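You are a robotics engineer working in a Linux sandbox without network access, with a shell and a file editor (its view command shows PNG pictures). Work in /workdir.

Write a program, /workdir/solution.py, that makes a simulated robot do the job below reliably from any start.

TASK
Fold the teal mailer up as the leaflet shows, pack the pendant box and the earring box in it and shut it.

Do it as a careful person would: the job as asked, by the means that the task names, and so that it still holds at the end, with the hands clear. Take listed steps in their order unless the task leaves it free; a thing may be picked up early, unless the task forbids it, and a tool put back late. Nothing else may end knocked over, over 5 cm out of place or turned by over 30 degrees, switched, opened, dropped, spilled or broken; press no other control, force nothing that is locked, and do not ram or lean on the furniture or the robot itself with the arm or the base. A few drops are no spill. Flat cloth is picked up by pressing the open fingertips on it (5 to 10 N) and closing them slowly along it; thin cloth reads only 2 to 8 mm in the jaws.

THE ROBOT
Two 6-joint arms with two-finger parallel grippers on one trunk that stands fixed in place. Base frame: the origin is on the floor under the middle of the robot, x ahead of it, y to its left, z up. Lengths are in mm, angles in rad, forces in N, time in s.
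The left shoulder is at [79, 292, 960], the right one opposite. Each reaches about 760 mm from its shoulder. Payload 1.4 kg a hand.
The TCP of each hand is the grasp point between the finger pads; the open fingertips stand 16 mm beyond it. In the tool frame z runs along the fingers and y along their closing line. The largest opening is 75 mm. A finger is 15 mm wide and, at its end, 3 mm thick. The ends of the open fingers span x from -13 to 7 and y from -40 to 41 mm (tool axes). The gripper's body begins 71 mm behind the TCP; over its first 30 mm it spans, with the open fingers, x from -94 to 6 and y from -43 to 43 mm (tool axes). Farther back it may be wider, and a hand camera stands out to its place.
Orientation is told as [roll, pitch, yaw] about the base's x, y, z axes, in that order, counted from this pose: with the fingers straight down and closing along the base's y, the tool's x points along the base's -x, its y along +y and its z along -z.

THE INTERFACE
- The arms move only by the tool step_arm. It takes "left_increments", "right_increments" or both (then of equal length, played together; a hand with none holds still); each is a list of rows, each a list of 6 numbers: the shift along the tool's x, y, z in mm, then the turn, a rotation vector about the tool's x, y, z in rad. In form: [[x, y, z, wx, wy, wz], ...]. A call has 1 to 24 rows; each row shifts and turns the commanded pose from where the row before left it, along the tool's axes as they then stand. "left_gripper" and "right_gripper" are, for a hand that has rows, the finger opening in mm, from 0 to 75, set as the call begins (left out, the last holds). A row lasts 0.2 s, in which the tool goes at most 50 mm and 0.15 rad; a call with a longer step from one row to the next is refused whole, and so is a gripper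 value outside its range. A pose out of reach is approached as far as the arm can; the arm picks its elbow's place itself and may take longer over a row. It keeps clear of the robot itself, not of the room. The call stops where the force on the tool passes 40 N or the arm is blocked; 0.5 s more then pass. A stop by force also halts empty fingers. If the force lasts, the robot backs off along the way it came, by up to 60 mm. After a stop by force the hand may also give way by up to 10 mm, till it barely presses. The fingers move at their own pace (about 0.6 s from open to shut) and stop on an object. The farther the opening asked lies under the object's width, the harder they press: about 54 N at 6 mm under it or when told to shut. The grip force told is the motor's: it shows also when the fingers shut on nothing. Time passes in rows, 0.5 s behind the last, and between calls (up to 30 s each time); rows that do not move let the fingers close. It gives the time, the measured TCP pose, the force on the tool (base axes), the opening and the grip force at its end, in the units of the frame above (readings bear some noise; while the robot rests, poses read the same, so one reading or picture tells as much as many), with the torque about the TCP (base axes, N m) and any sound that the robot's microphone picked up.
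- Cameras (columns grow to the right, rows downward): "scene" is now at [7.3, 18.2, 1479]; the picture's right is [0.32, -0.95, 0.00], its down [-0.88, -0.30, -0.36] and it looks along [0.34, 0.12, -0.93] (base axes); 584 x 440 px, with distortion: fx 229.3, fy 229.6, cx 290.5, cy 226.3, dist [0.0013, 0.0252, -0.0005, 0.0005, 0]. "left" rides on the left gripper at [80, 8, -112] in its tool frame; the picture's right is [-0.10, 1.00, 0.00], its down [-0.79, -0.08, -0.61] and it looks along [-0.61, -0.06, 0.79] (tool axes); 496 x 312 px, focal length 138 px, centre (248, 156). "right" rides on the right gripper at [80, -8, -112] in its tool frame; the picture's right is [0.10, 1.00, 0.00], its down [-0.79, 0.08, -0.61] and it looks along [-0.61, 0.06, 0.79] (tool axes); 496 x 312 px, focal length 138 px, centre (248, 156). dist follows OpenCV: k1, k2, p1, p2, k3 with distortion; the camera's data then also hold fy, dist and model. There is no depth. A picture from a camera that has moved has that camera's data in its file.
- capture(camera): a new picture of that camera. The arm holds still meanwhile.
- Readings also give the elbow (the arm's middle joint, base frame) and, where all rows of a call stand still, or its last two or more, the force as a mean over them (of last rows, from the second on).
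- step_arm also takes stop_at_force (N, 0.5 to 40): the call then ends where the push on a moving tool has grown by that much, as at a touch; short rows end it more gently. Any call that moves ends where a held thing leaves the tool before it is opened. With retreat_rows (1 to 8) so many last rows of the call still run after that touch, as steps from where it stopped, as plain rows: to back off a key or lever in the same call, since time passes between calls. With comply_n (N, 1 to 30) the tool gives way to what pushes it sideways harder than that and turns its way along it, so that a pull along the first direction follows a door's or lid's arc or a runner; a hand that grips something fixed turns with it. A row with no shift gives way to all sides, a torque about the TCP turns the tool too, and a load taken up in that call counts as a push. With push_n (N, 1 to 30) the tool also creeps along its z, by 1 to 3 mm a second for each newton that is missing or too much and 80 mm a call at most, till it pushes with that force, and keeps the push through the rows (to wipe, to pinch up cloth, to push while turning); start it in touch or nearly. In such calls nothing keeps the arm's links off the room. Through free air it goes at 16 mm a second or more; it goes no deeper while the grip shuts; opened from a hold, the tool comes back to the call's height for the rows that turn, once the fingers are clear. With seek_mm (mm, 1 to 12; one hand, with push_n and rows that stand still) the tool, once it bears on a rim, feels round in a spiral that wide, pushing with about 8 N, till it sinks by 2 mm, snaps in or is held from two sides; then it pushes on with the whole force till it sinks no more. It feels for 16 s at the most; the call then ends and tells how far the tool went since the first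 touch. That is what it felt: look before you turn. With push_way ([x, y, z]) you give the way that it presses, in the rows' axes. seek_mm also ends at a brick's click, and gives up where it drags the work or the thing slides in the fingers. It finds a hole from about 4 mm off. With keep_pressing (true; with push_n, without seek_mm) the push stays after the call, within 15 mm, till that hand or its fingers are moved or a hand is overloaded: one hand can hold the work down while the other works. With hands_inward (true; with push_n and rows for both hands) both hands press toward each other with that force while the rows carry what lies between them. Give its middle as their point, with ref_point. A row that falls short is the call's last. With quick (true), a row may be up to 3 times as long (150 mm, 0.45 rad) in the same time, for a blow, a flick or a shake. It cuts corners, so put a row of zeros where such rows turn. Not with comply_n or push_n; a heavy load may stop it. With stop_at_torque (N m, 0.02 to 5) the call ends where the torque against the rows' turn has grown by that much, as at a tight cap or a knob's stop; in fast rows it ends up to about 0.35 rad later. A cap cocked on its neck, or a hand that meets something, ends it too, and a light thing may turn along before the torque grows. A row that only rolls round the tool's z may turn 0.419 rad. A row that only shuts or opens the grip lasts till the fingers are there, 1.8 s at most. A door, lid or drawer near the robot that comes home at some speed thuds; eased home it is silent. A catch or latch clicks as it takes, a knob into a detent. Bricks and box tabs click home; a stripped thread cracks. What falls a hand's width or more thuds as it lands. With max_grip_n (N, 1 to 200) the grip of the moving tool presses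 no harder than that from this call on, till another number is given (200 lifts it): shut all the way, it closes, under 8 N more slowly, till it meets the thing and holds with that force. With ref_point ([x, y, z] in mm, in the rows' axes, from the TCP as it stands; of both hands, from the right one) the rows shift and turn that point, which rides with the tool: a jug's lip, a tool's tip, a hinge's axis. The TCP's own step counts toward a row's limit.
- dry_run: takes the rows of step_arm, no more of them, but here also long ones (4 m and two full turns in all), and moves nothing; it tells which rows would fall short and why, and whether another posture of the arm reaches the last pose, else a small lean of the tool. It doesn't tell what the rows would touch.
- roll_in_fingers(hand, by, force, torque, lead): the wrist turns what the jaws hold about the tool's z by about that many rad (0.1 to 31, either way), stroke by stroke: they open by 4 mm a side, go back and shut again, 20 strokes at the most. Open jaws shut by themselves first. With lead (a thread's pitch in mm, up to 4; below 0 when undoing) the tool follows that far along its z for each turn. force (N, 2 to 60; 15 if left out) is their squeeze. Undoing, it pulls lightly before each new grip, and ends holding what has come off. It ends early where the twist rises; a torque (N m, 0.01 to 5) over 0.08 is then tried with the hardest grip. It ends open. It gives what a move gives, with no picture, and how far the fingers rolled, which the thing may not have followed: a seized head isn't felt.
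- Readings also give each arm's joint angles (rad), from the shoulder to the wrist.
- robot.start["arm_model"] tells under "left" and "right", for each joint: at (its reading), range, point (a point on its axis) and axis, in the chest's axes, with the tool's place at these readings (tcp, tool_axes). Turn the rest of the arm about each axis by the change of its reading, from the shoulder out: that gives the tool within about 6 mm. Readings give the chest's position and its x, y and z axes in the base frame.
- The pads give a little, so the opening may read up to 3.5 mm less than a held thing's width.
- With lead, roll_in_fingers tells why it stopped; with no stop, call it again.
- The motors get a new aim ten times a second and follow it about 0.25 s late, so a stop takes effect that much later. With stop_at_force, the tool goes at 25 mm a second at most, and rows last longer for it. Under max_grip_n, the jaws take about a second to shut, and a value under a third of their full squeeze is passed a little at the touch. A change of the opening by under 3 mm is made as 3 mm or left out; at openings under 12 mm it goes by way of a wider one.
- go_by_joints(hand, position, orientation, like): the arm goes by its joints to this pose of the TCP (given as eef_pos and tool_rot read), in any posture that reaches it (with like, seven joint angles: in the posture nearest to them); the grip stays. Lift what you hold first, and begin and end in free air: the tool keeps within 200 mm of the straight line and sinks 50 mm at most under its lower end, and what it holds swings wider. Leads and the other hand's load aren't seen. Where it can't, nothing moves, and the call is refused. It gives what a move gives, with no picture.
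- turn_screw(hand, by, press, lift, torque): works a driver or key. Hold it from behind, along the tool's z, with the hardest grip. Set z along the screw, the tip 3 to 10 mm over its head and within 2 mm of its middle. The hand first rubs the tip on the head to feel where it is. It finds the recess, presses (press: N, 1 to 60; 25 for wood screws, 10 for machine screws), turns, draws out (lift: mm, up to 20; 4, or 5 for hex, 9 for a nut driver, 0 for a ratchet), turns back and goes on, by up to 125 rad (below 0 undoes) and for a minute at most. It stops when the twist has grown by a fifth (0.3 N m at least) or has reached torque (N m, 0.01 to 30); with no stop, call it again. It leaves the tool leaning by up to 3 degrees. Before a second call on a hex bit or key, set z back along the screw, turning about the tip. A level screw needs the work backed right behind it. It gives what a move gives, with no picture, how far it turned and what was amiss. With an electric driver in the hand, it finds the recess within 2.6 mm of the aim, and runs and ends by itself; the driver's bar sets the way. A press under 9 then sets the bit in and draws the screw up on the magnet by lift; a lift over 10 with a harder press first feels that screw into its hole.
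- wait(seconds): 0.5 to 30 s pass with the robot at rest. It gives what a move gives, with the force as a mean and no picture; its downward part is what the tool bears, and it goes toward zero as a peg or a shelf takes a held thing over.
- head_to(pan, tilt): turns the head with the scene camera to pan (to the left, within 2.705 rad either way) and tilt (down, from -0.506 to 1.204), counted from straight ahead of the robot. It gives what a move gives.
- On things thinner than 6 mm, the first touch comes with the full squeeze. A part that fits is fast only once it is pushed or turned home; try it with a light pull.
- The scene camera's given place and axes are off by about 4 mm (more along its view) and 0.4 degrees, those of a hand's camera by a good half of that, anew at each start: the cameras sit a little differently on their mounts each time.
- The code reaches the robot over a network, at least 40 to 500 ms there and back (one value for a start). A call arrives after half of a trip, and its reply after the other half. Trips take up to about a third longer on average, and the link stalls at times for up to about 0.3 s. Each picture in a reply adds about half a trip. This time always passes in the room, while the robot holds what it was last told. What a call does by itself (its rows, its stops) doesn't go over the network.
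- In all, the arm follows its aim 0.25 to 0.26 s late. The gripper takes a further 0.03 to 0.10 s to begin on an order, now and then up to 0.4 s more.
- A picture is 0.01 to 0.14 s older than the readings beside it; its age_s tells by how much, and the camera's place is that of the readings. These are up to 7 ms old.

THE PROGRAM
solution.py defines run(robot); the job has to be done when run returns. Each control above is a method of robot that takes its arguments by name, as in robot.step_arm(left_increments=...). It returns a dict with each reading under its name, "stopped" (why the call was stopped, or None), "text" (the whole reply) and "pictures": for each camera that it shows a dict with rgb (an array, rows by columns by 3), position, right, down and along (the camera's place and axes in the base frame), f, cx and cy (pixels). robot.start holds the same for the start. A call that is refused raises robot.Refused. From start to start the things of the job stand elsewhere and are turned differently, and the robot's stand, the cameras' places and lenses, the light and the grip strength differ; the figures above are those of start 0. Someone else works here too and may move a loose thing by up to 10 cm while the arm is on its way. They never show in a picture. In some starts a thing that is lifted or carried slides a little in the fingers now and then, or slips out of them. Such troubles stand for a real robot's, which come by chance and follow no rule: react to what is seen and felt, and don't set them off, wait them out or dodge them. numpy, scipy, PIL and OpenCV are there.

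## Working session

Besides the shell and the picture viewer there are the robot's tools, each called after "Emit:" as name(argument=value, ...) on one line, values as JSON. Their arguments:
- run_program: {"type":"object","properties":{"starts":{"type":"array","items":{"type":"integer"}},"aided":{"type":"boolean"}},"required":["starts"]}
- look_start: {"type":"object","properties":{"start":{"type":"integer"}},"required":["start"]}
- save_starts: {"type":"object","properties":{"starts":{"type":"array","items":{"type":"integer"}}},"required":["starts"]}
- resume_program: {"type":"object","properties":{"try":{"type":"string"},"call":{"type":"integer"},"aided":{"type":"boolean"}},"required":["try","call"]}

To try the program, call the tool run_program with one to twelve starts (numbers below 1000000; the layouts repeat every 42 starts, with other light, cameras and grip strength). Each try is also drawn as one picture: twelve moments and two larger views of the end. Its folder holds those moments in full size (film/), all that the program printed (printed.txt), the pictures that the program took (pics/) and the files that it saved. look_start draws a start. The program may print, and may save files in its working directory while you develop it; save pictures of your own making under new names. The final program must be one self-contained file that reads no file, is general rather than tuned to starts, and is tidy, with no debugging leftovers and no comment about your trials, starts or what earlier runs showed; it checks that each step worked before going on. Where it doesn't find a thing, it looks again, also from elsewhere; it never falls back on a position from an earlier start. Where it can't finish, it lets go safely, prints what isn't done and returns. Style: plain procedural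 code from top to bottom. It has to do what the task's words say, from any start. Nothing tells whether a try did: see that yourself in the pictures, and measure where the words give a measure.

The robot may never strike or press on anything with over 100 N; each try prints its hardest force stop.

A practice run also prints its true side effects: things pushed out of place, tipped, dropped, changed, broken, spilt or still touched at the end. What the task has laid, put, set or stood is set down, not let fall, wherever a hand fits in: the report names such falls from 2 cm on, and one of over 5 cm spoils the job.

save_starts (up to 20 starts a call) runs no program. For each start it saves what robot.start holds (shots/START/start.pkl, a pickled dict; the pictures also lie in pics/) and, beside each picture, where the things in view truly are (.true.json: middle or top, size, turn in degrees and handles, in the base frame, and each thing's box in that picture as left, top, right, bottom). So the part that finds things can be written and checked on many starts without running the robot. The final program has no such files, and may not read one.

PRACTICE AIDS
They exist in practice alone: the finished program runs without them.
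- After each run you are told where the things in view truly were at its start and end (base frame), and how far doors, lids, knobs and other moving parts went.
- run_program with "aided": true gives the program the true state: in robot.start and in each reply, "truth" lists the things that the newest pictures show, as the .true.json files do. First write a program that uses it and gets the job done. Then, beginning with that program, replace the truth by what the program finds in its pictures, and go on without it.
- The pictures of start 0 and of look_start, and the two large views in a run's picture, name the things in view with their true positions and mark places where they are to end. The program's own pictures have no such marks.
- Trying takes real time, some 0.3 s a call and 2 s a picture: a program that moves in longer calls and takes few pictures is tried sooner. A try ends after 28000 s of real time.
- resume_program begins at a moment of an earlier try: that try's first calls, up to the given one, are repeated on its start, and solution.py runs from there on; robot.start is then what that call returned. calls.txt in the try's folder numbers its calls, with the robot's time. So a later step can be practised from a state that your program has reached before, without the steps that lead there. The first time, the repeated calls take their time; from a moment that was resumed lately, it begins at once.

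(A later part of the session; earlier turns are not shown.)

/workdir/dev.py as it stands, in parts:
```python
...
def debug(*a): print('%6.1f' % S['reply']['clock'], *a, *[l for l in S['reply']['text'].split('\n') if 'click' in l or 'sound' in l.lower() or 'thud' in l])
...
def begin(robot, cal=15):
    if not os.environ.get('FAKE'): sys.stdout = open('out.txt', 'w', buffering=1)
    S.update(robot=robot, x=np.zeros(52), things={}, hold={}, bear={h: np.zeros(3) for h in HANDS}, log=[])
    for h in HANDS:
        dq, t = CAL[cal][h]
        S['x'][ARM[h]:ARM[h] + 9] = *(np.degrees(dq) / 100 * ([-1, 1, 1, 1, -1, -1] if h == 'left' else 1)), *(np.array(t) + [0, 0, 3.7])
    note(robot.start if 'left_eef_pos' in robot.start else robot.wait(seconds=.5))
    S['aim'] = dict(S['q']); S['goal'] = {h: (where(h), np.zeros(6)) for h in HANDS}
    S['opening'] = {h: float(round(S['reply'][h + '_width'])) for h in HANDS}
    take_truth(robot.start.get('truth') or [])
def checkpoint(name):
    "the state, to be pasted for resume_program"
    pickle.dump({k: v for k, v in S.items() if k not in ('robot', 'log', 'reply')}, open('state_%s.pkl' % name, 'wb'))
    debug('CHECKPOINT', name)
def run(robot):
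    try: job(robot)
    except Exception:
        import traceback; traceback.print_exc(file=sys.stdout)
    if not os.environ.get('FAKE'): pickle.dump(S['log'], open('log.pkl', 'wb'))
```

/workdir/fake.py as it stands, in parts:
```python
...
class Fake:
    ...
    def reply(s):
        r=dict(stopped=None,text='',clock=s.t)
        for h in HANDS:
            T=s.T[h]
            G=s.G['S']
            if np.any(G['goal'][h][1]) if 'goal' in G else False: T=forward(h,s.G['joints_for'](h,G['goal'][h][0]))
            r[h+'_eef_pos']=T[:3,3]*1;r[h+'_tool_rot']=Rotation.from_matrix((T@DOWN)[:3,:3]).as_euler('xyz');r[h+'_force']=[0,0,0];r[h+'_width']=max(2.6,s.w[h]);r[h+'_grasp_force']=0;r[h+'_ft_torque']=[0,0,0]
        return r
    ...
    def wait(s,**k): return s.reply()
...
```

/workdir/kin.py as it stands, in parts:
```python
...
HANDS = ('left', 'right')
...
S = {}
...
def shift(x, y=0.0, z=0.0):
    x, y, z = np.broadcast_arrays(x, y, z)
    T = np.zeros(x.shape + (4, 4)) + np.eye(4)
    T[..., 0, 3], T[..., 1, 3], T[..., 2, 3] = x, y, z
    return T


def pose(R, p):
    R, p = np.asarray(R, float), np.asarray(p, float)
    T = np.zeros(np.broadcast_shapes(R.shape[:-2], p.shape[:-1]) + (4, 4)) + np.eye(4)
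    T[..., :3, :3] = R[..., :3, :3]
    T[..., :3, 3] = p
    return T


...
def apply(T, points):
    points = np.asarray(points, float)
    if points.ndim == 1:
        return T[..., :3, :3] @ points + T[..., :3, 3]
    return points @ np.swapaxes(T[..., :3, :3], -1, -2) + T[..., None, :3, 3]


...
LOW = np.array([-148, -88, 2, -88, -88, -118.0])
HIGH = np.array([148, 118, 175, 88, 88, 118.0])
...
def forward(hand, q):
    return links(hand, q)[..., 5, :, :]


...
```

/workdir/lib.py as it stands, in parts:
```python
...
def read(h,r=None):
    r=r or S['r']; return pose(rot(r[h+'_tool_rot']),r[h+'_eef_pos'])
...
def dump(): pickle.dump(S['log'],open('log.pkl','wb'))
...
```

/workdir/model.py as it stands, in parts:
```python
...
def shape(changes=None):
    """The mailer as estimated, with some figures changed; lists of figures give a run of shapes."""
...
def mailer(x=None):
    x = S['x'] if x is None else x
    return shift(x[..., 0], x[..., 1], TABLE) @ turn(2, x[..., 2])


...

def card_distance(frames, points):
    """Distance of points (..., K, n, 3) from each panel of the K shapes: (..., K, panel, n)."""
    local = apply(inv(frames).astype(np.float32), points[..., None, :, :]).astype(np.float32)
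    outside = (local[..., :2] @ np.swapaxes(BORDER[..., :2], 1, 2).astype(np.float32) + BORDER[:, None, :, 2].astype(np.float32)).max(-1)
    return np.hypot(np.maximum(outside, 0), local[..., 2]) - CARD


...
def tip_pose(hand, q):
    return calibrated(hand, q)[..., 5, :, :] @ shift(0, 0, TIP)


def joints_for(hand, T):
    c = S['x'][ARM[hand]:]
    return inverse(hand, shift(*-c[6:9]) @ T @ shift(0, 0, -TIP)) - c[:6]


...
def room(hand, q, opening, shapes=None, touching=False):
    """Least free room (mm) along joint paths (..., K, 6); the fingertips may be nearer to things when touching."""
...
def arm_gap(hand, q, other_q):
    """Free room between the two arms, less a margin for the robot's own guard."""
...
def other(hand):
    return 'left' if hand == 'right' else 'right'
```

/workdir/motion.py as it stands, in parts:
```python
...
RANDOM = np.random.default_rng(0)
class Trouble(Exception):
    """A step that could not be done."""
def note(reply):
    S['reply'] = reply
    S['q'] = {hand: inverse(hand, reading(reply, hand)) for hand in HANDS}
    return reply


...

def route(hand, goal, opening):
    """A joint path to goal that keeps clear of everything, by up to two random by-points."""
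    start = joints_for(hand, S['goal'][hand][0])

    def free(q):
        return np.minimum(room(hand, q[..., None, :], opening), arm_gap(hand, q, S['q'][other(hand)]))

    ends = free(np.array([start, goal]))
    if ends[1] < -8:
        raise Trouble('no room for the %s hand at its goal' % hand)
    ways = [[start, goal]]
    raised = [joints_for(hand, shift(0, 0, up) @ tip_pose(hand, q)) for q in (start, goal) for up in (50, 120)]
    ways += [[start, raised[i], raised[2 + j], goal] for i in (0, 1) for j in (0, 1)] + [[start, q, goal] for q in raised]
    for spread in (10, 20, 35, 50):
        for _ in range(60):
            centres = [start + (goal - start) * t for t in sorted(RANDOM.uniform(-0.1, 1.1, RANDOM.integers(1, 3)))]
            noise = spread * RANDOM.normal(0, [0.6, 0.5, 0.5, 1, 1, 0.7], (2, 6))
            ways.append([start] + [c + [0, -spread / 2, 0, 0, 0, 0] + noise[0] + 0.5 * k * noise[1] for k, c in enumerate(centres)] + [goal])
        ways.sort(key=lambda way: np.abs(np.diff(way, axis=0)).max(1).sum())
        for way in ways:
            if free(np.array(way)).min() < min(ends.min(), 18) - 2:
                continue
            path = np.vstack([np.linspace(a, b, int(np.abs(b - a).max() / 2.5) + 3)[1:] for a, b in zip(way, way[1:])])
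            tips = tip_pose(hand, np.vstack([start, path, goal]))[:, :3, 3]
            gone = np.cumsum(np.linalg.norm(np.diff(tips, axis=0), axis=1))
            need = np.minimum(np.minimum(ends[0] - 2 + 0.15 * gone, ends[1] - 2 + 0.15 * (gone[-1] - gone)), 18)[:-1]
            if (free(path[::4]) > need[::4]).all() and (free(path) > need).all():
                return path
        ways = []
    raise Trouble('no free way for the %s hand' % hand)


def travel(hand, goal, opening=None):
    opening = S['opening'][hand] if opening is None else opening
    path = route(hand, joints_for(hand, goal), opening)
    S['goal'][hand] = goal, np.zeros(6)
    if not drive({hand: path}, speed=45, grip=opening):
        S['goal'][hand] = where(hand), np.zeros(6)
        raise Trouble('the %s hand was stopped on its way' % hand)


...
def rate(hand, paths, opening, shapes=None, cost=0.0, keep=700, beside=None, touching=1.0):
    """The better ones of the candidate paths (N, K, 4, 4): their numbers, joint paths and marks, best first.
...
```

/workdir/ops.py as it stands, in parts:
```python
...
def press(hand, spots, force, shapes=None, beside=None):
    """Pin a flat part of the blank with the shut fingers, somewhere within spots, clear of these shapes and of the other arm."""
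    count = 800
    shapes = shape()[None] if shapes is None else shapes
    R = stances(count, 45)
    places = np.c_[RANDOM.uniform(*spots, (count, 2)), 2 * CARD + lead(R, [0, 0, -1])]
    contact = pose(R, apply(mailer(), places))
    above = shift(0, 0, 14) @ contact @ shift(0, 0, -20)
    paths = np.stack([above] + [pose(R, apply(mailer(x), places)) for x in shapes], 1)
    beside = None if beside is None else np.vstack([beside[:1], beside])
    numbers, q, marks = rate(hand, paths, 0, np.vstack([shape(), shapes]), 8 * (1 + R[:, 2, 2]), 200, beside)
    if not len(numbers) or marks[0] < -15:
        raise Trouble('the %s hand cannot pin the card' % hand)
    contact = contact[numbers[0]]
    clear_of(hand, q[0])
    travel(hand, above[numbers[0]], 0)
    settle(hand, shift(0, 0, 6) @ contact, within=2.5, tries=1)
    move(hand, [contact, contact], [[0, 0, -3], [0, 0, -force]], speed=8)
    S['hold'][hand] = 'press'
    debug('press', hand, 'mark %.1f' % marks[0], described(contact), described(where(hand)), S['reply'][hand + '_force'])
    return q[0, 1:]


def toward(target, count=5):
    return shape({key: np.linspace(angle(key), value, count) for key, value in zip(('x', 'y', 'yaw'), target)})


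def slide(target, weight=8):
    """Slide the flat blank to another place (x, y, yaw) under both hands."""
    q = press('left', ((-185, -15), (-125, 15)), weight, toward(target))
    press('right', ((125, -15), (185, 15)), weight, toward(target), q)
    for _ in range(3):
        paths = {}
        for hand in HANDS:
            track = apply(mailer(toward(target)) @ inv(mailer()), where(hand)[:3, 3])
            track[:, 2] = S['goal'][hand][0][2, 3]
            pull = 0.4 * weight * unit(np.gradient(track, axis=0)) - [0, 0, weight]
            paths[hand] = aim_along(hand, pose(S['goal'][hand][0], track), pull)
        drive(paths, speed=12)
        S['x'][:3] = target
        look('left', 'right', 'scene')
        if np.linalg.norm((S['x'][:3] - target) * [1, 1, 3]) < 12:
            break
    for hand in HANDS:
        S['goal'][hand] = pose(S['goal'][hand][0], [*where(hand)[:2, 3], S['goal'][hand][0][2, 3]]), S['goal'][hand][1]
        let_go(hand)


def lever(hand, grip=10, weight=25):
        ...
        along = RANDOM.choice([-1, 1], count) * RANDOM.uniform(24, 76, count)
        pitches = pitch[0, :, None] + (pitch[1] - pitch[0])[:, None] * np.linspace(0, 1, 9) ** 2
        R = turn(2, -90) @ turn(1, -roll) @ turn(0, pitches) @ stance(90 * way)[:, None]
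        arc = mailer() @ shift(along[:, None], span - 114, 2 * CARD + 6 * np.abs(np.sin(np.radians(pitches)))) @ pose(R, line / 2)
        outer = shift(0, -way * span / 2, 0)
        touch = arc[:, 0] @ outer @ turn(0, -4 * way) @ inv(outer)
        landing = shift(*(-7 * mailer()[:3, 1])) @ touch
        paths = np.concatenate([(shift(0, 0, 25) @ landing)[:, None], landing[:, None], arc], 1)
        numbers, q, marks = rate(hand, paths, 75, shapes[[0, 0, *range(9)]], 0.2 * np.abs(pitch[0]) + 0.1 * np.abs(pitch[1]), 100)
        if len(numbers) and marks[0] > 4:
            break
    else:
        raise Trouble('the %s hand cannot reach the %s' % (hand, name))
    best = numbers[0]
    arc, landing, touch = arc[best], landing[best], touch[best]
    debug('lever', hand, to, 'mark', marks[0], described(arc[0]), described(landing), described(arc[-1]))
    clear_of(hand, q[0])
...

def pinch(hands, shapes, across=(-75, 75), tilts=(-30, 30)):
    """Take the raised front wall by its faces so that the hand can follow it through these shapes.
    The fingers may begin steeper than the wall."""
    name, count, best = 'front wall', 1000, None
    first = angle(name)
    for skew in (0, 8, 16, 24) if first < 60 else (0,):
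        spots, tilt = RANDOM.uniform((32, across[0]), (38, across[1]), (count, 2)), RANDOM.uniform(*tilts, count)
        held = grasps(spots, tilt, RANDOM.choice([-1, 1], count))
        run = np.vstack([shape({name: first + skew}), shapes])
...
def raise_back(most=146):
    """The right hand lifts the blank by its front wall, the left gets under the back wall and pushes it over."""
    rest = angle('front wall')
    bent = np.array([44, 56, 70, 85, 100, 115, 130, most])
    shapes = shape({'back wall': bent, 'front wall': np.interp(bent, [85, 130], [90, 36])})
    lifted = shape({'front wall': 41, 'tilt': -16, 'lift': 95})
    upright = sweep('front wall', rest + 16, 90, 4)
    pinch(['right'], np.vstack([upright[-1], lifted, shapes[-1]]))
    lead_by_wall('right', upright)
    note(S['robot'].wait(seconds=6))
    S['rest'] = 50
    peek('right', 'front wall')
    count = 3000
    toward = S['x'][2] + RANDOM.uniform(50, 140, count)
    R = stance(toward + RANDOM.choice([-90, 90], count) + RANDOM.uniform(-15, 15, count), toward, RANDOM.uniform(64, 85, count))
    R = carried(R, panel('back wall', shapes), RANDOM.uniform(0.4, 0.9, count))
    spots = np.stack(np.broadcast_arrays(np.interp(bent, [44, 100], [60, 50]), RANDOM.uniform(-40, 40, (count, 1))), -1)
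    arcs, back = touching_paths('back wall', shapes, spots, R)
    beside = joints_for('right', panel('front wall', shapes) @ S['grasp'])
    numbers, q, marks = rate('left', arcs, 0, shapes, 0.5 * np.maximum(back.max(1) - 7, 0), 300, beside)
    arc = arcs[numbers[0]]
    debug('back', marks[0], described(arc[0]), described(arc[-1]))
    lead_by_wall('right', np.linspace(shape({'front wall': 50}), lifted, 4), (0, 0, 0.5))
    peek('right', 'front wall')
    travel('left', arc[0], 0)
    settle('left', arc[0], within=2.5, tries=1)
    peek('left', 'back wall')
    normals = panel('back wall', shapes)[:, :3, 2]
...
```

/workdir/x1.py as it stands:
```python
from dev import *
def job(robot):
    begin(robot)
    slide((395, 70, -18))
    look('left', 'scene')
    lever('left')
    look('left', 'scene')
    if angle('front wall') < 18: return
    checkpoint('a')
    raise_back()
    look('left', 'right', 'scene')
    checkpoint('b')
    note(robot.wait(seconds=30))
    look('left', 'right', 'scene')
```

```bash
cd /workdir; sed -i 's/slide((395, 70, -18))/slide((400, 80, -3))/' x1.py; sed -i 's/tilts=(-30, 30)/tilts=(-35, 35)/' ops.py; ./mk.sh kin.py model.py motion.py ops.py dev.py x1.py; python3 fake.py 15 | sed 's/?.*//' | grep -v TRUTH | cut -c1-190
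```

```text
   5.5 press left mark 14.7 (-125.1 -7.1 3.7|y-0 l6>-30) (-125.1 -7.1 3.7|y-0 l6>-30) [0, 0, 0]
  11.0 press right mark 13.2 (169.0 -13.0 5.9|y69 l37>-46) (169.0 -13.0 5.9|y69 l37>-46) [0, 0, 0]
  20.1 lever left 75 mark 6.455439086141738 (-72.8 -77.0 1.5|y0 l2>-90) (-72.8 -84.2 4.1|y-0 l6>-90) (-72.8 -54.6 32.4|y1 l64>92)
  29.1 touch [ 0.2  4.  -0. ] (-72.8 -73.2 4.1|y-0 l6>-90) [0, 0, 0]
  32.3 gripped 59.0 0 (-72.8 -75.0 1.5|y0 l2>-90) [0, 0, 0]
  35.8 rolled 59.0 (-72.8 -52.6 32.4|y1 l64>92) (-72.8 -52.6 32.4|y1 l64>92) [0, 0, 0]
  39.0 CHECKPOINT a
  39.0 pinch right mark 4.1 skew 0 opening 32 (-49.2 -80.5 22.3|y8 l56>-71)
  47.5 pinched 2.6 (-49.2 -80.5 22.3|y8 l56>-71) [0, 0, 0]
  49.8 led (-49.2 -51.5 37.2|y-0 l16>-0) (-49.2 -51.5 37.2|y0 l16>0) [0, 0, 0]
  49.8 back 11.4262493885742 (-16.2 97.1 40.7|y4 l80>97) (-16.2 11.2 31.2|y0 l37>102)
  52.5 led (-49.2 -79.9 83.2|y10 l66>-73) (-49.2 -79.9 83.2|y10 l66>-73) [0, 0, 0]
Traceback (most recent call last):
  File "solution.py", line 798, in run
    try: job(robot)
         ~~~^^^^^^^
  File "solution.py", line 810, in job
    raise_back()
    ~~~~~~~~~~^^
  File "solution.py", line 718, in raise_back
    travel('left', arc[0], 0)
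    ~~~~~~^^^^^^^^^^^^^^^^^^^
  File "solution.py", line 424, in travel
    path = route(hand, joints_for(hand, goal), opening)
  File "solution.py", line 399, in route
    raise Trouble('no room for the %s hand at its goal' % hand)
Trouble: no room for the left hand at its goal
calls 27 cpu 1
```

```bash
cd /workdir; python3 - <<'E'
o=open('ops.py').read()
o=o.replace("lifted = shape({'front wall': 41, 'tilt': -16, 'lift': 95})","lifted = shape({'front wall': 42, 'tilt': -20, 'lift': 135})")
o=o.replace("""    numbers, q, marks = rate('left', arcs, 0, shapes, 0.5 * np.maximum(back.max(1) - 7, 0), 300, beside)""",
"""    steps = [0, *range(len(bent))]
    numbers, q, marks = rate('left', arcs[:, steps], 0, np.vstack([lifted, shapes]), 0.5 * np.maximum(back.max(1) - 7, 0), 300, beside[steps])""")
o=o.replace("""shapes[[0, 0, *range(9)]], 0.2 * np.abs(pitch[0]) + 0.1 * np.abs(pitch[1]), 100)""","""shapes[[0, 0, *range(9)]], cost, 100)""")
o=o.replace("""        numbers, q, marks = rate(hand, paths, 75,""","""        cost = 0.2 * np.abs(pitch[0]) + 0.1 * np.abs(pitch[1]) + 0.05 * np.abs(np.abs(along) - 40) + np.maximum(25 - inland(apply(landing @ outer, [0, 0, 0])), 0)
        numbers, q, marks = rate(hand, paths, 75,""")
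o=o.replace("    contact = pose(R, apply(mailer(), places))\n","    contact = pose(R, apply(mailer(), places))\n    cost = 8 * (1 + R[:, 2, 2]) + np.maximum(20 - inland(apply(mailer(shapes), places)).min(0), 0)\n").replace("np.vstack([shape(), shapes]), 8 * (1 + R[:, 2, 2]), 200, beside)","np.vstack([shape(), shapes]), cost, 200, beside)")
o=o.replace("q = press('left', ((-185, -15), (-125, 15)), weight, toward(target))","q = press('left', ((-75, 130), (-30, 200)), weight, toward(target))")
o=o.replace("press('right', ((125, -15), (185, 15)), weight, toward(target), q)","press('right', ((20, -100), (80, -65)), weight, toward(target), q)")
open('ops.py','w').write(o)
m=open('model.py').read()
m=m.replace('''def card_distance(''','''def inland(points):
    """How far points lie inside the table's front edge."""
    return points[..., :2] @ S['edge'][:2] - S['edge'][2]


def card_distance(''')
open('model.py','w').write(m)
d=open('dev.py').read()
d=d.replace("hold={},","hold={}, edge=np.array([.707, .707, 270 * .707]),")
open('dev.py','w').write(d)
E
./mk.sh kin.py model.py motion.py ops.py dev.py x1.py; python3 fake.py 15 | sed 's/?.*//' | grep -v TRUTH | cut -c1-190
```

```text
   5.9 press left mark 14.6 (-63.0 141.6 3.8|y-27 l10>-92) (-63.0 141.6 3.8|y-27 l10>-92) [0, 0, 0]
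  11.8 press right mark 14.7 (57.2 -85.6 3.7|y60 l7>-76) (57.2 -85.6 3.7|y60 l7>-76) [0, 0, 0]
  21.3 lever left 75 mark 6.127580386942432 (-36.7 -77.0 1.5|y-0 l2>-95) (-36.8 -84.2 4.1|y0 l6>-92) (-36.7 -54.6 32.7|y2 l64>94)
  30.7 touch [0.2 4.  0. ] (-36.8 -73.2 4.1|y0 l6>-92) [0, 0, 0]
  33.9 gripped 59.0 0 (-36.7 -75.0 1.5|y-0 l2>-95) [0, 0, 0]
  37.4 rolled 59.0 (-36.7 -52.6 32.7|y2 l64>94) (-36.7 -52.6 32.7|y2 l64>94) [0, 0, 0]
  40.6 CHECKPOINT a
  40.6 pinch right mark 4.1 skew 0 opening 32 (-49.2 -80.5 22.3|y8 l56>-71)
  48.9 pinched 2.6 (-49.2 -80.5 22.3|y8 l56>-71) [0, 0, 0]
  51.2 led (-49.2 -51.5 37.2|y-0 l16>-0) (-49.2 -51.5 37.2|y0 l16>0) [0, 0, 0]
  51.2 back 9.215817838233646 (-23.9 97.6 40.1|y19 l82>120) (-23.9 12.4 33.0|y-6 l30>177)
  54.3 led (-49.2 -78.4 114.7|y11 l69>-73) (-49.2 -78.4 114.7|y11 l69>-73) [0, 0, 0]
Traceback (most recent call last):
  File "solution.py", line 806, in run
    try: job(robot)
         ~~~^^^^^^^
  File "solution.py", line 818, in job
    raise_back()
    ~~~~~~~~~~^^
  File "solution.py", line 726, in raise_back
    travel('left', arc[0], 0)
    ~~~~~~^^^^^^^^^^^^^^^^^^^
  File "solution.py", line 429, in travel
    path = route(hand, joints_for(hand, goal), opening)
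  File "solution.py", line 424, in route
    raise Trouble('no free way for the %s hand' % hand)
Trouble: no free way for the left hand
calls 27 cpu 2
```

```bash
cd /workdir; python3 - <<'E'
m=open('motion.py').read()
a=m.index('def route(');b=m.index('def travel(')
m=m[:a]+'''def route(hand, goal, opening):
    """A joint path to goal that keeps clear of everything: two trees are grown from its ends till they meet."""
    ends = np.array([joints_for(hand, S['goal'][hand][0]), goal])
    tips = tip_pose(hand, ends)

    def free(q):
        return np.minimum(room(hand, q[:, None], opening), arm_gap(hand, q, S['q'][other(hand)]))

    def line(a, b):
        return np.linspace(a, b, int(np.abs(b - a).max() / 1.5) + 3)[1:]

    def reach(a, b):
        """The part of the straight way from a to b that is clear, and whether that is all of it."""
        path = line(a, b)
        for first in range(0, len(path), 12):
            q = path[first:first + 12]
            gone = np.linalg.norm(tip_pose(hand, q)[:, None, :3, 3] - tips[:, :3, 3], axis=2)
            clear = free(q) > np.minimum((start_room - 2 + 0.15 * gone).min(1), 18)
            if not clear.all():
                return path[:max(first + clear.argmin() - 1, 0)], False
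        return path, True

    def branch(tree, node):
        return branch(tree, tree[node][1]) + [tree[node][0]] if node else [tree[0][0]]

    start_room = free(ends)
    if start_room[1] < -8:
        raise Trouble('no room for the %s hand at its goal' % hand)
    trees = [[(q, 0)] for q in ends]
    for attempt in range(1200):
        side = attempt % 2
        tree, far = trees[side], trees[1 - side]
        node = RANDOM.integers(len(tree))
        if attempt < 2:
            target = tree[0][0]
        elif RANDOM.random() < 0.7:
            T = tip_pose(hand, tree[node][0])
            target = joints_for(hand, shift(*RANDOM.normal([0, 0, 50], 45)) @ T @ shift(0, 0, -RANDOM.uniform(0, 80)))
        else:
            target = tree[node][0] + RANDOM.normal(0, 25, 6)
        grown = reach(tree[node][0], np.clip(target, LOW, HIGH))[0]
        if len(grown):
            tree.append((grown[-1], node))
            nearest = np.argmin([np.abs(q - grown[-1]).max() for q, _ in far])
            if reach(grown[-1], far[nearest][0])[1]:
                way = branch(tree, len(tree) - 1) + branch(far, nearest)[::-1]
                way = way[::-1] if side else way
                break
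    else:
        raise Trouble('no free way for the %s hand' % hand)
    path = np.vstack([way[0]] + [line(a, b) for a, b in zip(way, way[1:])])
    for _ in range(40 * (attempt > 1)):
        i, j = sorted(RANDOM.integers(len(path), size=2))
        if j > i + 4 and reach(path[i], path[j])[1]:
            path = np.vstack([path[:i + 1], line(path[i], path[j]), path[j + 1:]])
    return path


'''+m[b:]
open('motion.py','w').write(m)
E
./mk.sh kin.py model.py motion.py ops.py dev.py x1.py; python3 fake.py 15 | sed 's/?.*//' | grep -v TRUTH | cut -c1-190 | tail -12
```

```text
  40.4 CHECKPOINT a
  40.4 pinch right mark 5.2 skew 0 opening 32 (-55.1 -81.9 23.3|y9 l56>-69)
  48.7 pinched 2.6 (-55.1 -81.9 23.3|y9 l56>-69) [0, 0, 0]
  51.0 led (-55.1 -51.5 38.9|y-0 l18>0) (-55.1 -51.5 38.9|y0 l18>0) [0, 0, 0]
  51.0 back 12.55196617661662 (-32.7 97.5 40.3|y15 l81>114) (-32.7 12.0 32.4|y0 l34>136)
  54.1 led (-55.1 -80.0 115.3|y12 l69>-71) (-55.1 -80.0 115.3|y12 l69>-71) [0, 0, 0]
  63.3 led (-55.1 -51.5 38.9|y-0 l18>0) (-55.1 -51.5 38.9|y0 l18>0) [0, 0, 0]
  64.8 pushed 70 (-32.7 74.2 52.2|y11 l68>115) (-32.7 74.2 52.2|y11 l68>115) (-55.1 -51.5 38.9|y-0 l18>0) (-55.1 -51.5 38.9|y0 l18>0)
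  66.5 pushed 100 (-32.7 46.6 51.4|y6 l54>120) (-32.7 46.6 51.4|y6 l54>120) (-55.1 -63.1 37.1|y3 l25>-44) (-55.1 -63.1 37.1|y3 l25>-44)
  68.6 pushed 146 (-32.7 12.0 32.4|y0 l34>136) (-32.7 12.0 32.4|y0 l34>136) (-55.1 -81.8 23.5|y9 l56>-69) (-55.1 -81.8 23.5|y9 l56>-69)
  72.4 CHECKPOINT b
calls 36 cpu 2
```

```bash
cd /workdir; python3 - <<'E'
d=open('dev.py').read()
a=d.index('def checkpoint(');b=d.index('def run(')
d=d[:a]+'''def checkpoint(name):
    "the state, to be embedded for resume_program"
    note(S['robot'].wait(seconds=.5))
    pickle.dump({k: v for k, v in S.items() if k not in ('robot', 'log', 'reply')}, open('state_%s.pkl' % name, 'wb'))
    debug('CHECKPOINT', name, 'call', S['calls'])
class Counted:
    def __init__(s, r): s.r = r
    def __getattr__(s, k):
        v = getattr(s.r, k)
        if k in ('start', 'Refused'): return v
        S['calls'] += 1
        return v
def resume(robot):
    import base64
    if not os.environ.get('FAKE'): sys.stdout = open('out.txt', 'w', buffering=1)
    S.update(pickle.loads(base64.b64decode(STATE)), robot=Counted(robot), log=[])
    if os.environ.get('FAKE'):
        robot.G = globals(); robot.T = {h: forward(h, S['aim'][h]) for h in HANDS}; robot.w = dict(S['opening']); note(robot.reply())
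    else: note(robot.start)
'''+d[b:]
d=d.replace("S.update(robot=robot, x=","S.update(robot=Counted(robot), calls=0, x=")
open('dev.py','w').write(d)
E
cat > embed.py <<'E'
"embed.py RUN name -> state.py"
import sys,base64,glob,pickle
r=glob.glob('/workdir/runs/%s*'%sys.argv[1].zfill(3))[0]
b=open('%s/state_%s.pkl'%(r,sys.argv[2]),'rb').read()
open('/workdir/state.py','w').write('STATE = %r\n'%base64.b64encode(b))
print(r.split('/')[-1],'call',pickle.loads(b)['calls'])
E
cat > out.sh <<'E'
#!/bin/bash
cd /workdir; R=$(ls -d runs/* | tail -1); echo $R; sed 's/ ?.*//' $R/out.txt | cut -c1-${1:-220}
E
chmod +x out.sh; sed -i "s/note(robot.wait/note(S['robot'].wait/" x1.py; ./mk.sh kin.py model.py motion.py ops.py dev.py x1.py; python3 fake.py 15 | tail -3
```

```text
  72.4 TRUTH peek ([446.0, 45.0, 741.0], -75.0, 0)  ?fw,bw,l,tf,llw,rfe,rbe,row,rwt,riw,rlw
  72.4 CHECKPOINT b call 61
calls 36 cpu 2
```

Emit:
run_program(starts=[15], aided=true)

```text
start 15: the program ran to its end; ended at 148 s after 78 calls; force stops 0; side effects: parcel front is still touched; picture: runs/032_start15/film.png
truly, at the start (base frame, mm): teal mailer middle [446.0, 45.0, 741.0], turned -75.0 degrees; pendant box middle [646.0, -106.0, 762.0], turned -159.0 degrees; teal mailer inside top [450.0, 46.0, 743.0], turned -75.0 degrees; earring box middle [674.0, -192.0, 761.0], turned -159.0 degrees; teal mailer left inner wall middle [398.0, 233.0, 741.0], turned to -0.0 degrees (shut 90.0, open 0.0); mailer leaflet middle [601.0, 436.0, 873.0], turned -47.0 degrees; teal mailer left wall top middle [406.0, 200.0, 741.0], turned to -0.0 degrees (shut 90.0, open 0.0); teal mailer left outer wall middle [415.0, 166.0, 741.0], turned to -0.0 degrees (shut 90.0, open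 0.0); teal mailer left front ear middle [339.0, 133.0, 741.0], turned to -0.0 degrees (shut 90.0, open 0.0); teal mailer left back ear middle [497.0, 175.0, 741.0], turned to 0.0 degrees (shut 90.0, open 0.0)
truly, at the end (base frame, mm): teal mailer middle [387.0, 81.0, 741.0], turned -9.0 degrees; pendant box middle [680.0, -91.0, 762.0], turned -172.0 degrees; teal mailer inside top [387.0, 85.0, 743.0], turned -9.0 degrees; earring box middle [688.0, -180.0, 761.0], turned -172.0 degrees; teal mailer front wall middle [378.0, 30.0, 773.0], turned to 88.5 degrees (shut 90.0, open 0.0); teal mailer left front ear middle [267.0, 47.0, 772.0], turned to -0.9 degrees (shut 90.0, open 0.0); teal mailer left back ear middle [288.0, 179.0, 742.0], turned to 1.3 degrees (shut 90.0, open 0.0); teal mailer back wall middle [400.0, 163.0, 742.0], turned to 0.0 degrees (shut 90.0, open 0.0); teal mailer left lid wing middle [309.0, 260.0, 742.0], turned to 1.3 degrees (shut 90.0, open 0.0); teal mailer lid middle [413.0, 244.0, 742.0], turned to -0.0 degrees (shut 90.0, open 0.0); teal mailer left outer wall middle [263.0, 101.0, 742.0], turned to 0.7 degrees (shut 90.0, open 0.0); teal mailer left wall top middle [229.0, 106.0, 742.0], turned to 0.7 degrees (shut 90.0, open 0.0); teal mailer right front ear middle [490.0, 12.0, 772.0], turned to 0.1 degrees (shut 90.0, open 0.0); teal mailer tuck flap middle [425.0, 320.0, 742.0], turned to 1.2 degrees (shut 90.0, open 0.0); teal mailer left inner wall middle [195.0, 112.0, 743.0], turned to 0.5 degrees (shut 90.0, open 0.0); teal mailer right outer wall middle [510.0, 61.0, 741.0], turned to -0.0 degrees (shut 90.0, open 0.0)
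truly, parts that move: teal mailer left inner wall turns from 90 (shut) to 0 (open) degrees: -0 at the start, -4.1 to 0.5 on the way, 0.5 at the end; teal mailer left wall top turns from 90 (shut) to 0 (open) degrees: -0 at the start, -4.8 to 0.7 on the way, 0.7 at the end; teal mailer left outer wall turns from 90 (shut) to 0 (open) degrees: -0 at the start, -10.2 to 1.8 on the way, 0.7 at the end; teal mailer left front ear turns from 90 (shut) to 0 (open) degrees: -0 at the start, -0.9 to 0.1 on the way, -0.9 at the end; teal mailer left back ear turns from 90 (shut) to 0 (open) degrees: 0 at the start, 0 to 1.4 on the way, 1.3 at the end; teal mailer left lid wing turns from 90 (shut) to 0 (open) degrees: 0 at the start, -1.7 to 1.4 on the way, 1.3 at the end; teal mailer lid turns from 90 (shut) to 0 (open) degrees: -0 at the start, -0.1 to 7 on the way, -0 at the end; teal mailer back wall turns from 90 (shut) to 0 (open) degrees: -0 at the start, -0.1 to 1.5 on the way, 0 at the end
```

```bash
cd /workdir; ./out.sh
```

```text
runs/032_start15
   0.0 TRUTH  ([446.0, 45.0, 741.0], -75.0, 0) 
   6.5 press left mark 14.6 (-63.0 141.6 3.8|y-27 l10>-92) (-62.5 136.3 1.8|y-26 l8>-96) [0.2, 0.8, 6.8]
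  12.6 press right mark 14.7 (80.0 -93.5 3.6|y29 l6>-13) (83.6 -97.1 2.4|y30 l4>-12) [1.0, 0.2, 7.6]
  17.6 TRUTH look ([400.0, 76.0, 742.0], -20.0, 0) 
  20.7 TRUTH look ([386.0, 68.0, 742.0], -11.0, 0) rwt 0.6
  25.0 TRUTH look ([385.0, 67.0, 742.0], -10.0, 0) rwt 0.6
  29.9 TRUTH look ([384.0, 67.0, 742.0], -9.0, 0) rwt 0.6
  29.9 lever left 75 mark 5.0761275246737805 (41.8 -77.0 2.0|y-0 l5>-150) (41.6 -84.2 4.5|y0 l7>-122) (41.8 -54.6 32.8|y3 l64>96)
  39.6 touch [-3.   0.9  0.6] (38.5 -76.8 5.2|y0 l6>-123) [0.9, -6.6, 8.1]
  47.2 gripped 71.5 10.1 (38.5 -79.9 0.4|y0 l4>-157) [-0.6, -1.7, 22.5]
  50.6 rolled 58.7 (39.1 -55.0 23.5|y4 l60>97) (38.7 -56.2 32.8|y3 l64>96) [-2.7, -6.9, 24.2]
  50.6 TRUTH peek ([385.0, 73.0, 741.0], -8.0, 0) fw 62.1 low 0.8 rbe 0.6 row 0.9
  62.4 TRUTH look ([385.0, 78.0, 742.0], -8.0, 0) fw 33.8 rbe 0.6
  63.7 CHECKPOINT a call 41
  63.7 pinch right mark -6.2 skew 0 opening 32 (-45.6 -81.4 21.5|y13 l59>-62)
  73.0 pinched 2.2 (-46.5 -82.4 20.4|y13 l59>-62) [1.1, 0.5, -0.3]
  73.0 TRUTH peek ([382.0, 78.0, 742.0], -7.0, 0) fw 33.8 rbe 0.6
  75.5 led (-46.3 -47.8 39.9|y1 l24>-4) (-45.6 -51.5 37.5|y-0 l24>-0) [-1.9, -1.2, 4.1]
  82.0 TRUTH peek ([388.0, 85.0, 741.0], -8.0, 0) fw 87.6 lbe 1.3 low 0.5 rbe 0.6
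  82.0 back 11.032580769809426 (-33.7 98.1 39.6|y31 l81>122) (-33.7 12.3 32.9|y16 l46>136)
  85.8 led (-46.7 -81.8 105.6|y16 l68>-65) (-45.6 -78.7 114.8|y16 l70>-65) [2.2, -0.7, -2.6]
  85.8 TRUTH peek ([381.0, 82.0, 836.0], -8.0, 4) fw 27.4 lbe 1.3 low -10.2 lwt -4.7 liw -4.1 llw 1.2
  92.2 TRUTH peek ([387.0, 76.0, 816.0], -9.0, 23) fw 1.1 bw 1.2 l 7.0 tf 8.7 lbe 1.2 low -4.7 lwt -4.4 liw -4.1 llw -1.7
  95.8 led (-41.1 -35.1 40.3|y0 l24>-12) (-45.6 -51.5 37.5|y-0 l24>-0) [0.1, -1.4, 6.5]
  95.8 TRUTH peek ([398.0, 98.0, 744.0], -9.0, 1) fw 84.3 l 0.7 tf 1.3 lfe -0.9 lbe 1.4 low 1.7 lwt 0.7 liw 0.5 llw 1.4 rbe 0.5
  97.3 pushed 70 (-41.9 68.6 61.4|y25 l74>120) (-33.7 75.0 51.8|y27 l71>123) (-42.6 -34.7 39.5|y-1 l24>-12) (-45.6 -51.5 37.5|y-0 l24>-0)
  97.3 TRUTH peek ([396.0, 96.0, 743.0], -10.0, 1) fw 84.9 l 0.6 lfe -0.9 lbe 1.4 low 1.3 lwt 0.7 liw 0.5 llw 1.4 rbe 0.5
  99.0 pushed 100 (-45.1 37.6 59.6|y21 l64>122) (-33.7 47.4 51.5|y22 l61>126) (-41.0 -42.7 37.5|y3 l32>-43) (-45.6 -62.6 35.7|y4 l29>-35)
  99.0 TRUTH peek ([395.0, 101.0, 743.0], -10.0, 1) fw 66.4 lfe -0.9 lbe 1.4 low 0.8 lwt 0.7 liw 0.5 llw 1.4 rbe 0.5
 100.8 pushed 146 (-53.8 7.4 26.7|y15 l44>130) (-33.7 12.3 32.9|y16 l46>136) (-44.0 -79.6 21.9|y12 l57>-62) (-45.6 -80.6 22.7|y12 l57>-62)
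 100.8 TRUTH peek ([388.0, 79.0, 743.0], -9.0, 1) fw 36.2 lfe -0.9 lbe 1.4 low 0.8 lwt 0.7 liw 0.5 llw 1.3
 115.1 TRUTH peek ([387.0, 82.0, 742.0], -9.0, 0) fw 87.8 bw 0.5 tf 1.3 lfe -0.9 lbe 1.4 low 0.7 lwt 0.7 liw 0.5 llw 1.4
 115.1 TRUTH look ([387.0, 82.0, 742.0], -9.0, 0) fw 87.8 bw 0.5 tf 1.3 lfe -0.9 lbe 1.4 low 0.7 lwt 0.7 liw 0.5 llw 1.4
 116.6 CHECKPOINT b call 74
 147.2 TRUTH look ([387.0, 81.0, 741.0], -9.0, 0) fw 88.5 tf 1.2 lfe -0.9 lbe 1.3 low 0.7 lwt 0.7 liw 0.5 llw 1.3
```

View /workdir/runs/032_start15/film.png

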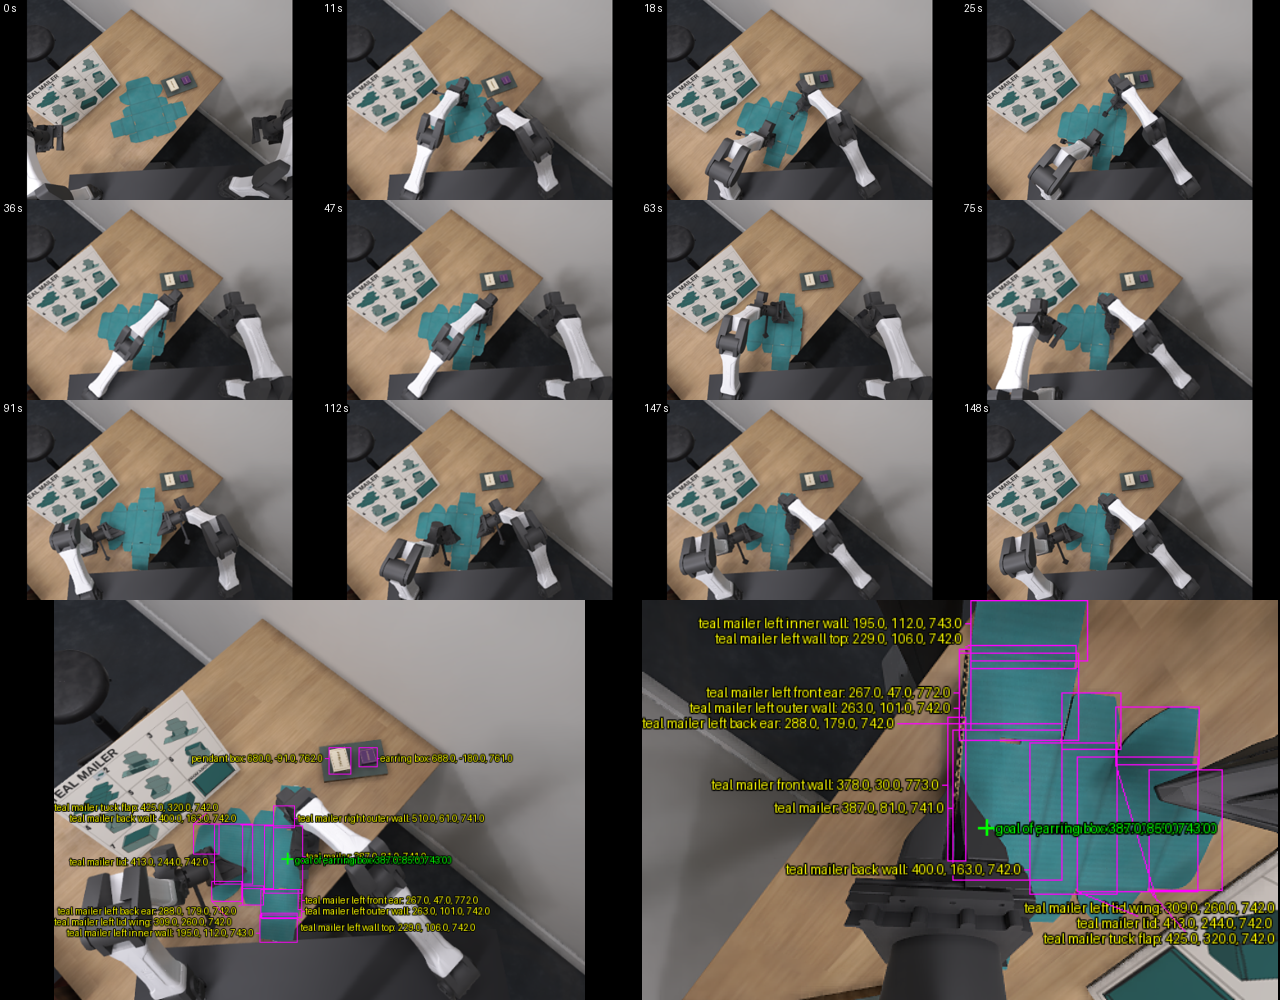

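```bash
cd /workdir; python3 - <<'E'
import pickle,cv2,numpy as np
L=pickle.load(open('runs/032_start15/log.pkl','rb'))
ims=[]
for e in L:
    if 81<e['r']['clock']<97:
        print(e['r']['clock'],e['cam'],[(t['name'][12:],t.get('now'),t['centre'][2]) for t in e['truth'] if t['name'].startswith('teal')])
        ims.append(cv2.resize(e['pic']['rgb'][...,::-1],(620,390)))
while len(ims)%2: ims.append(ims[0]*0)
cv2.imwrite('tmp/a.png',np.vstack([np.hstack(ims[k:k+2]) for k in range(0,len(ims),2)]))
E
```

```text
Traceback (most recent call last):
  File "<stdin>", line 6, in <module>
KeyError: 'centre'
```

View /workdir/tmp/a.png

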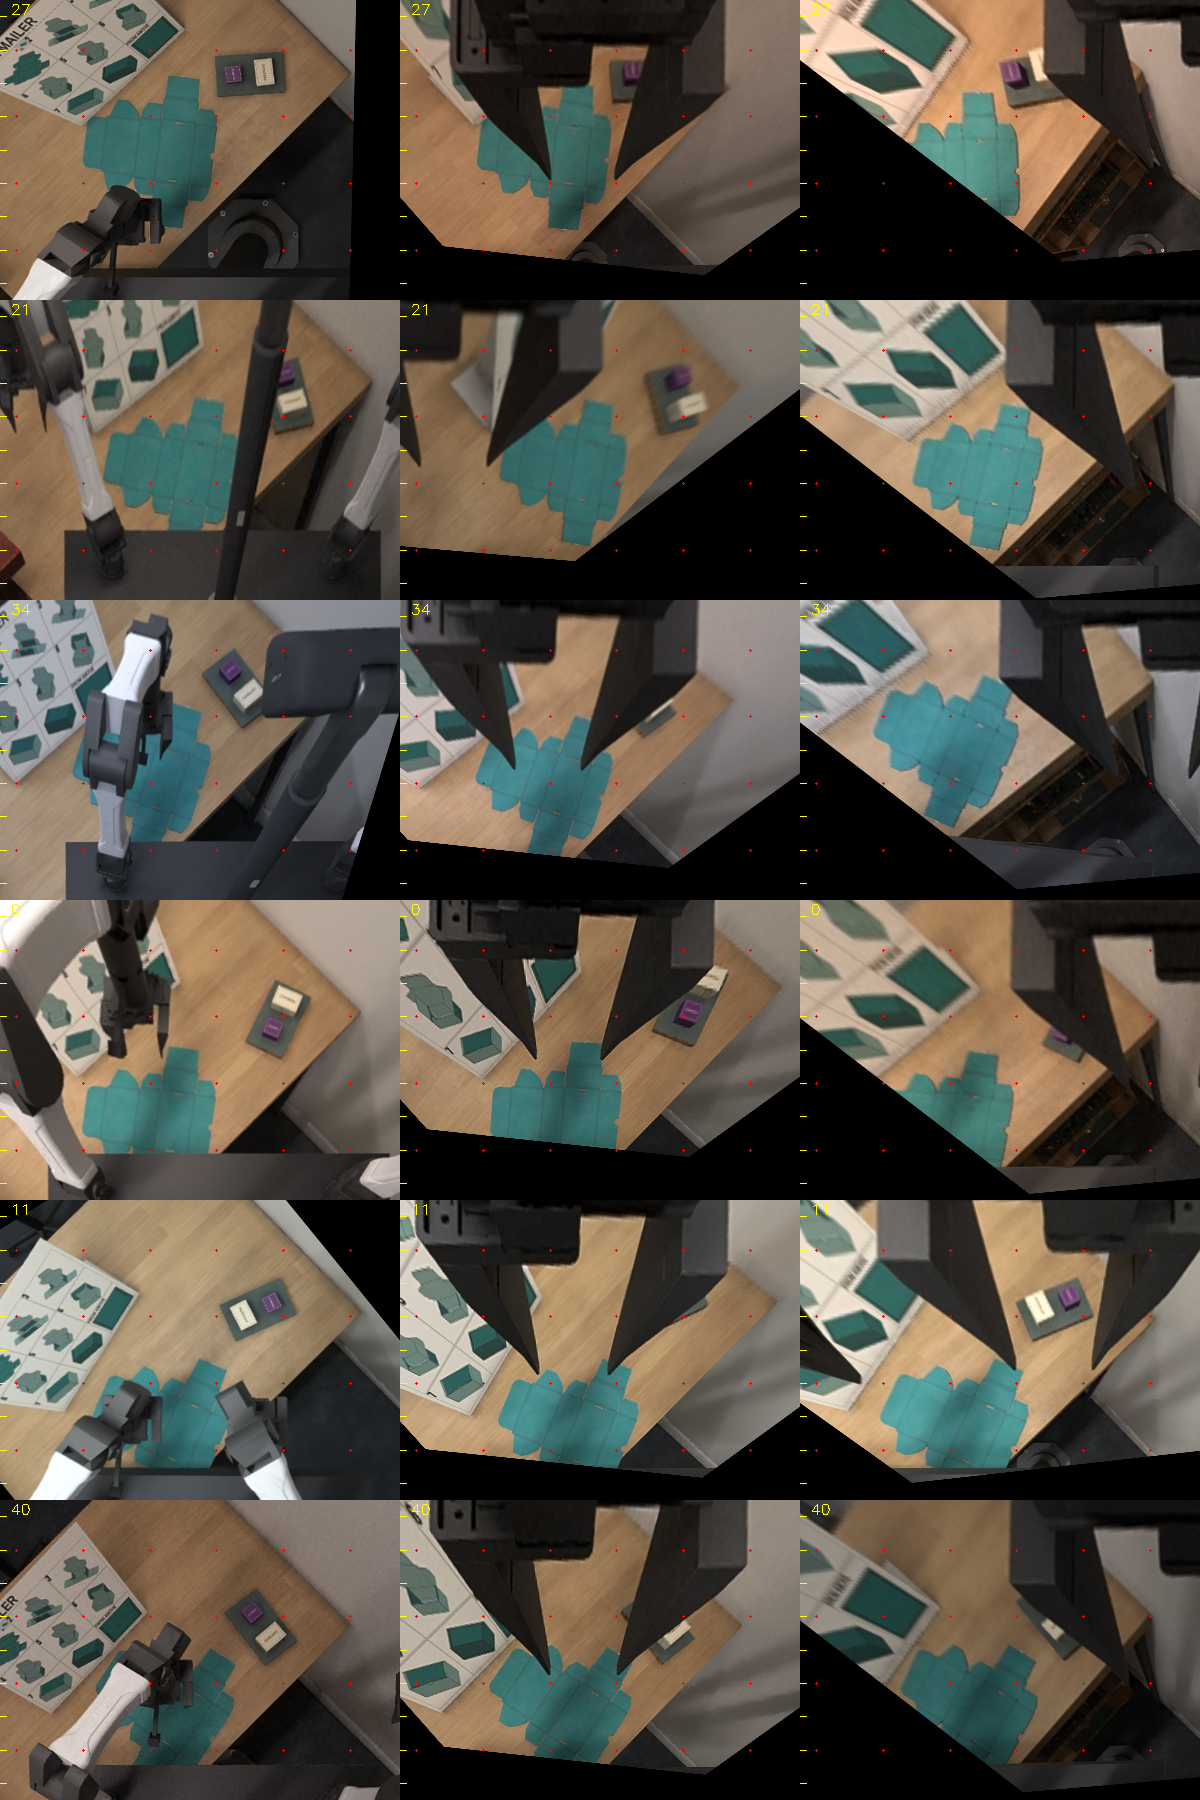

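```bash
cd /workdir; cat > logpics.py <<'E'
"logpics.py t0 t1 [cams] : pictures of the last run between two times"
import pickle,cv2,numpy as np,sys,glob,os
if os.path.exists('tmp/a.png'): os.remove('tmp/a.png')
L=pickle.load(open(sorted(glob.glob('runs/*'))[-1]+'/log.pkl','rb'))
ims=[]
for e in L:
    if float(sys.argv[1])<=e['r']['clock']<=float(sys.argv[2]) and (len(sys.argv)<4 or e['cam'] in sys.argv[3]):
        if os.environ.get('V'): print(e['r']['clock'],e['cam'],[(''.join(w[0] for w in t['name'][12:].split()),t.get('now'),t.get('centre',[0]*3)[2]) for t in e['truth'] if t['name'].startswith('teal')])
        im=cv2.resize(np.ascontiguousarray(e['pic']['rgb'][...,::-1]),(496,312));im=(255*(im/255.)**.75).astype(np.uint8)
        cv2.putText(im,'%s %.1f'%(e['cam'],e['r']['clock']),(3,14),0,.5,(0,255,255),1);ims.append(im)
c=2 if len(ims)<5 else 3
while len(ims)%c: ims.append(ims[0]*0)
cv2.imwrite('tmp/a.png',np.vstack([np.hstack(ims[k:k+c]) for k in range(0,len(ims),c)]))
E
V=1 python3 logpics.py 85 93
```

```text
85.8 right [('', None, 836.0), ('i', None, 0), ('fw', 27.4, 846.0), ('lfe', 0.1, 842.0), ('low', -10.2, 827.0), ('llw', 1.2, 842.0), ('rfe', 0.1, 848.0), ('lwt', -4.7, 819.0), ('tf', 0.1, 849.0), ('bw', -0.1, 841.0), ('liw', -4.1, 807.0), ('l', -0.0, 845.0), ('row', 0.2, 839.0), ('lbe', 1.3, 838.0)]
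92.2 left [('', None, 816.0), ('i', None, 0), ('fw', 1.1, 848.0), ('bw', 1.2, 785.0), ('l', 7.0, 761.0), ('lfe', 0.1, 843.0), ('llw', -1.7, 757.0), ('lbe', 1.2, 782.0), ('tf', 8.7, 746.0), ('low', -4.7, 809.0), ('rfe', 0.1, 851.0), ('lwt', -4.4, 805.0), ('liw', -4.1, 797.0), ('row', -0.0, 820.0)]
```

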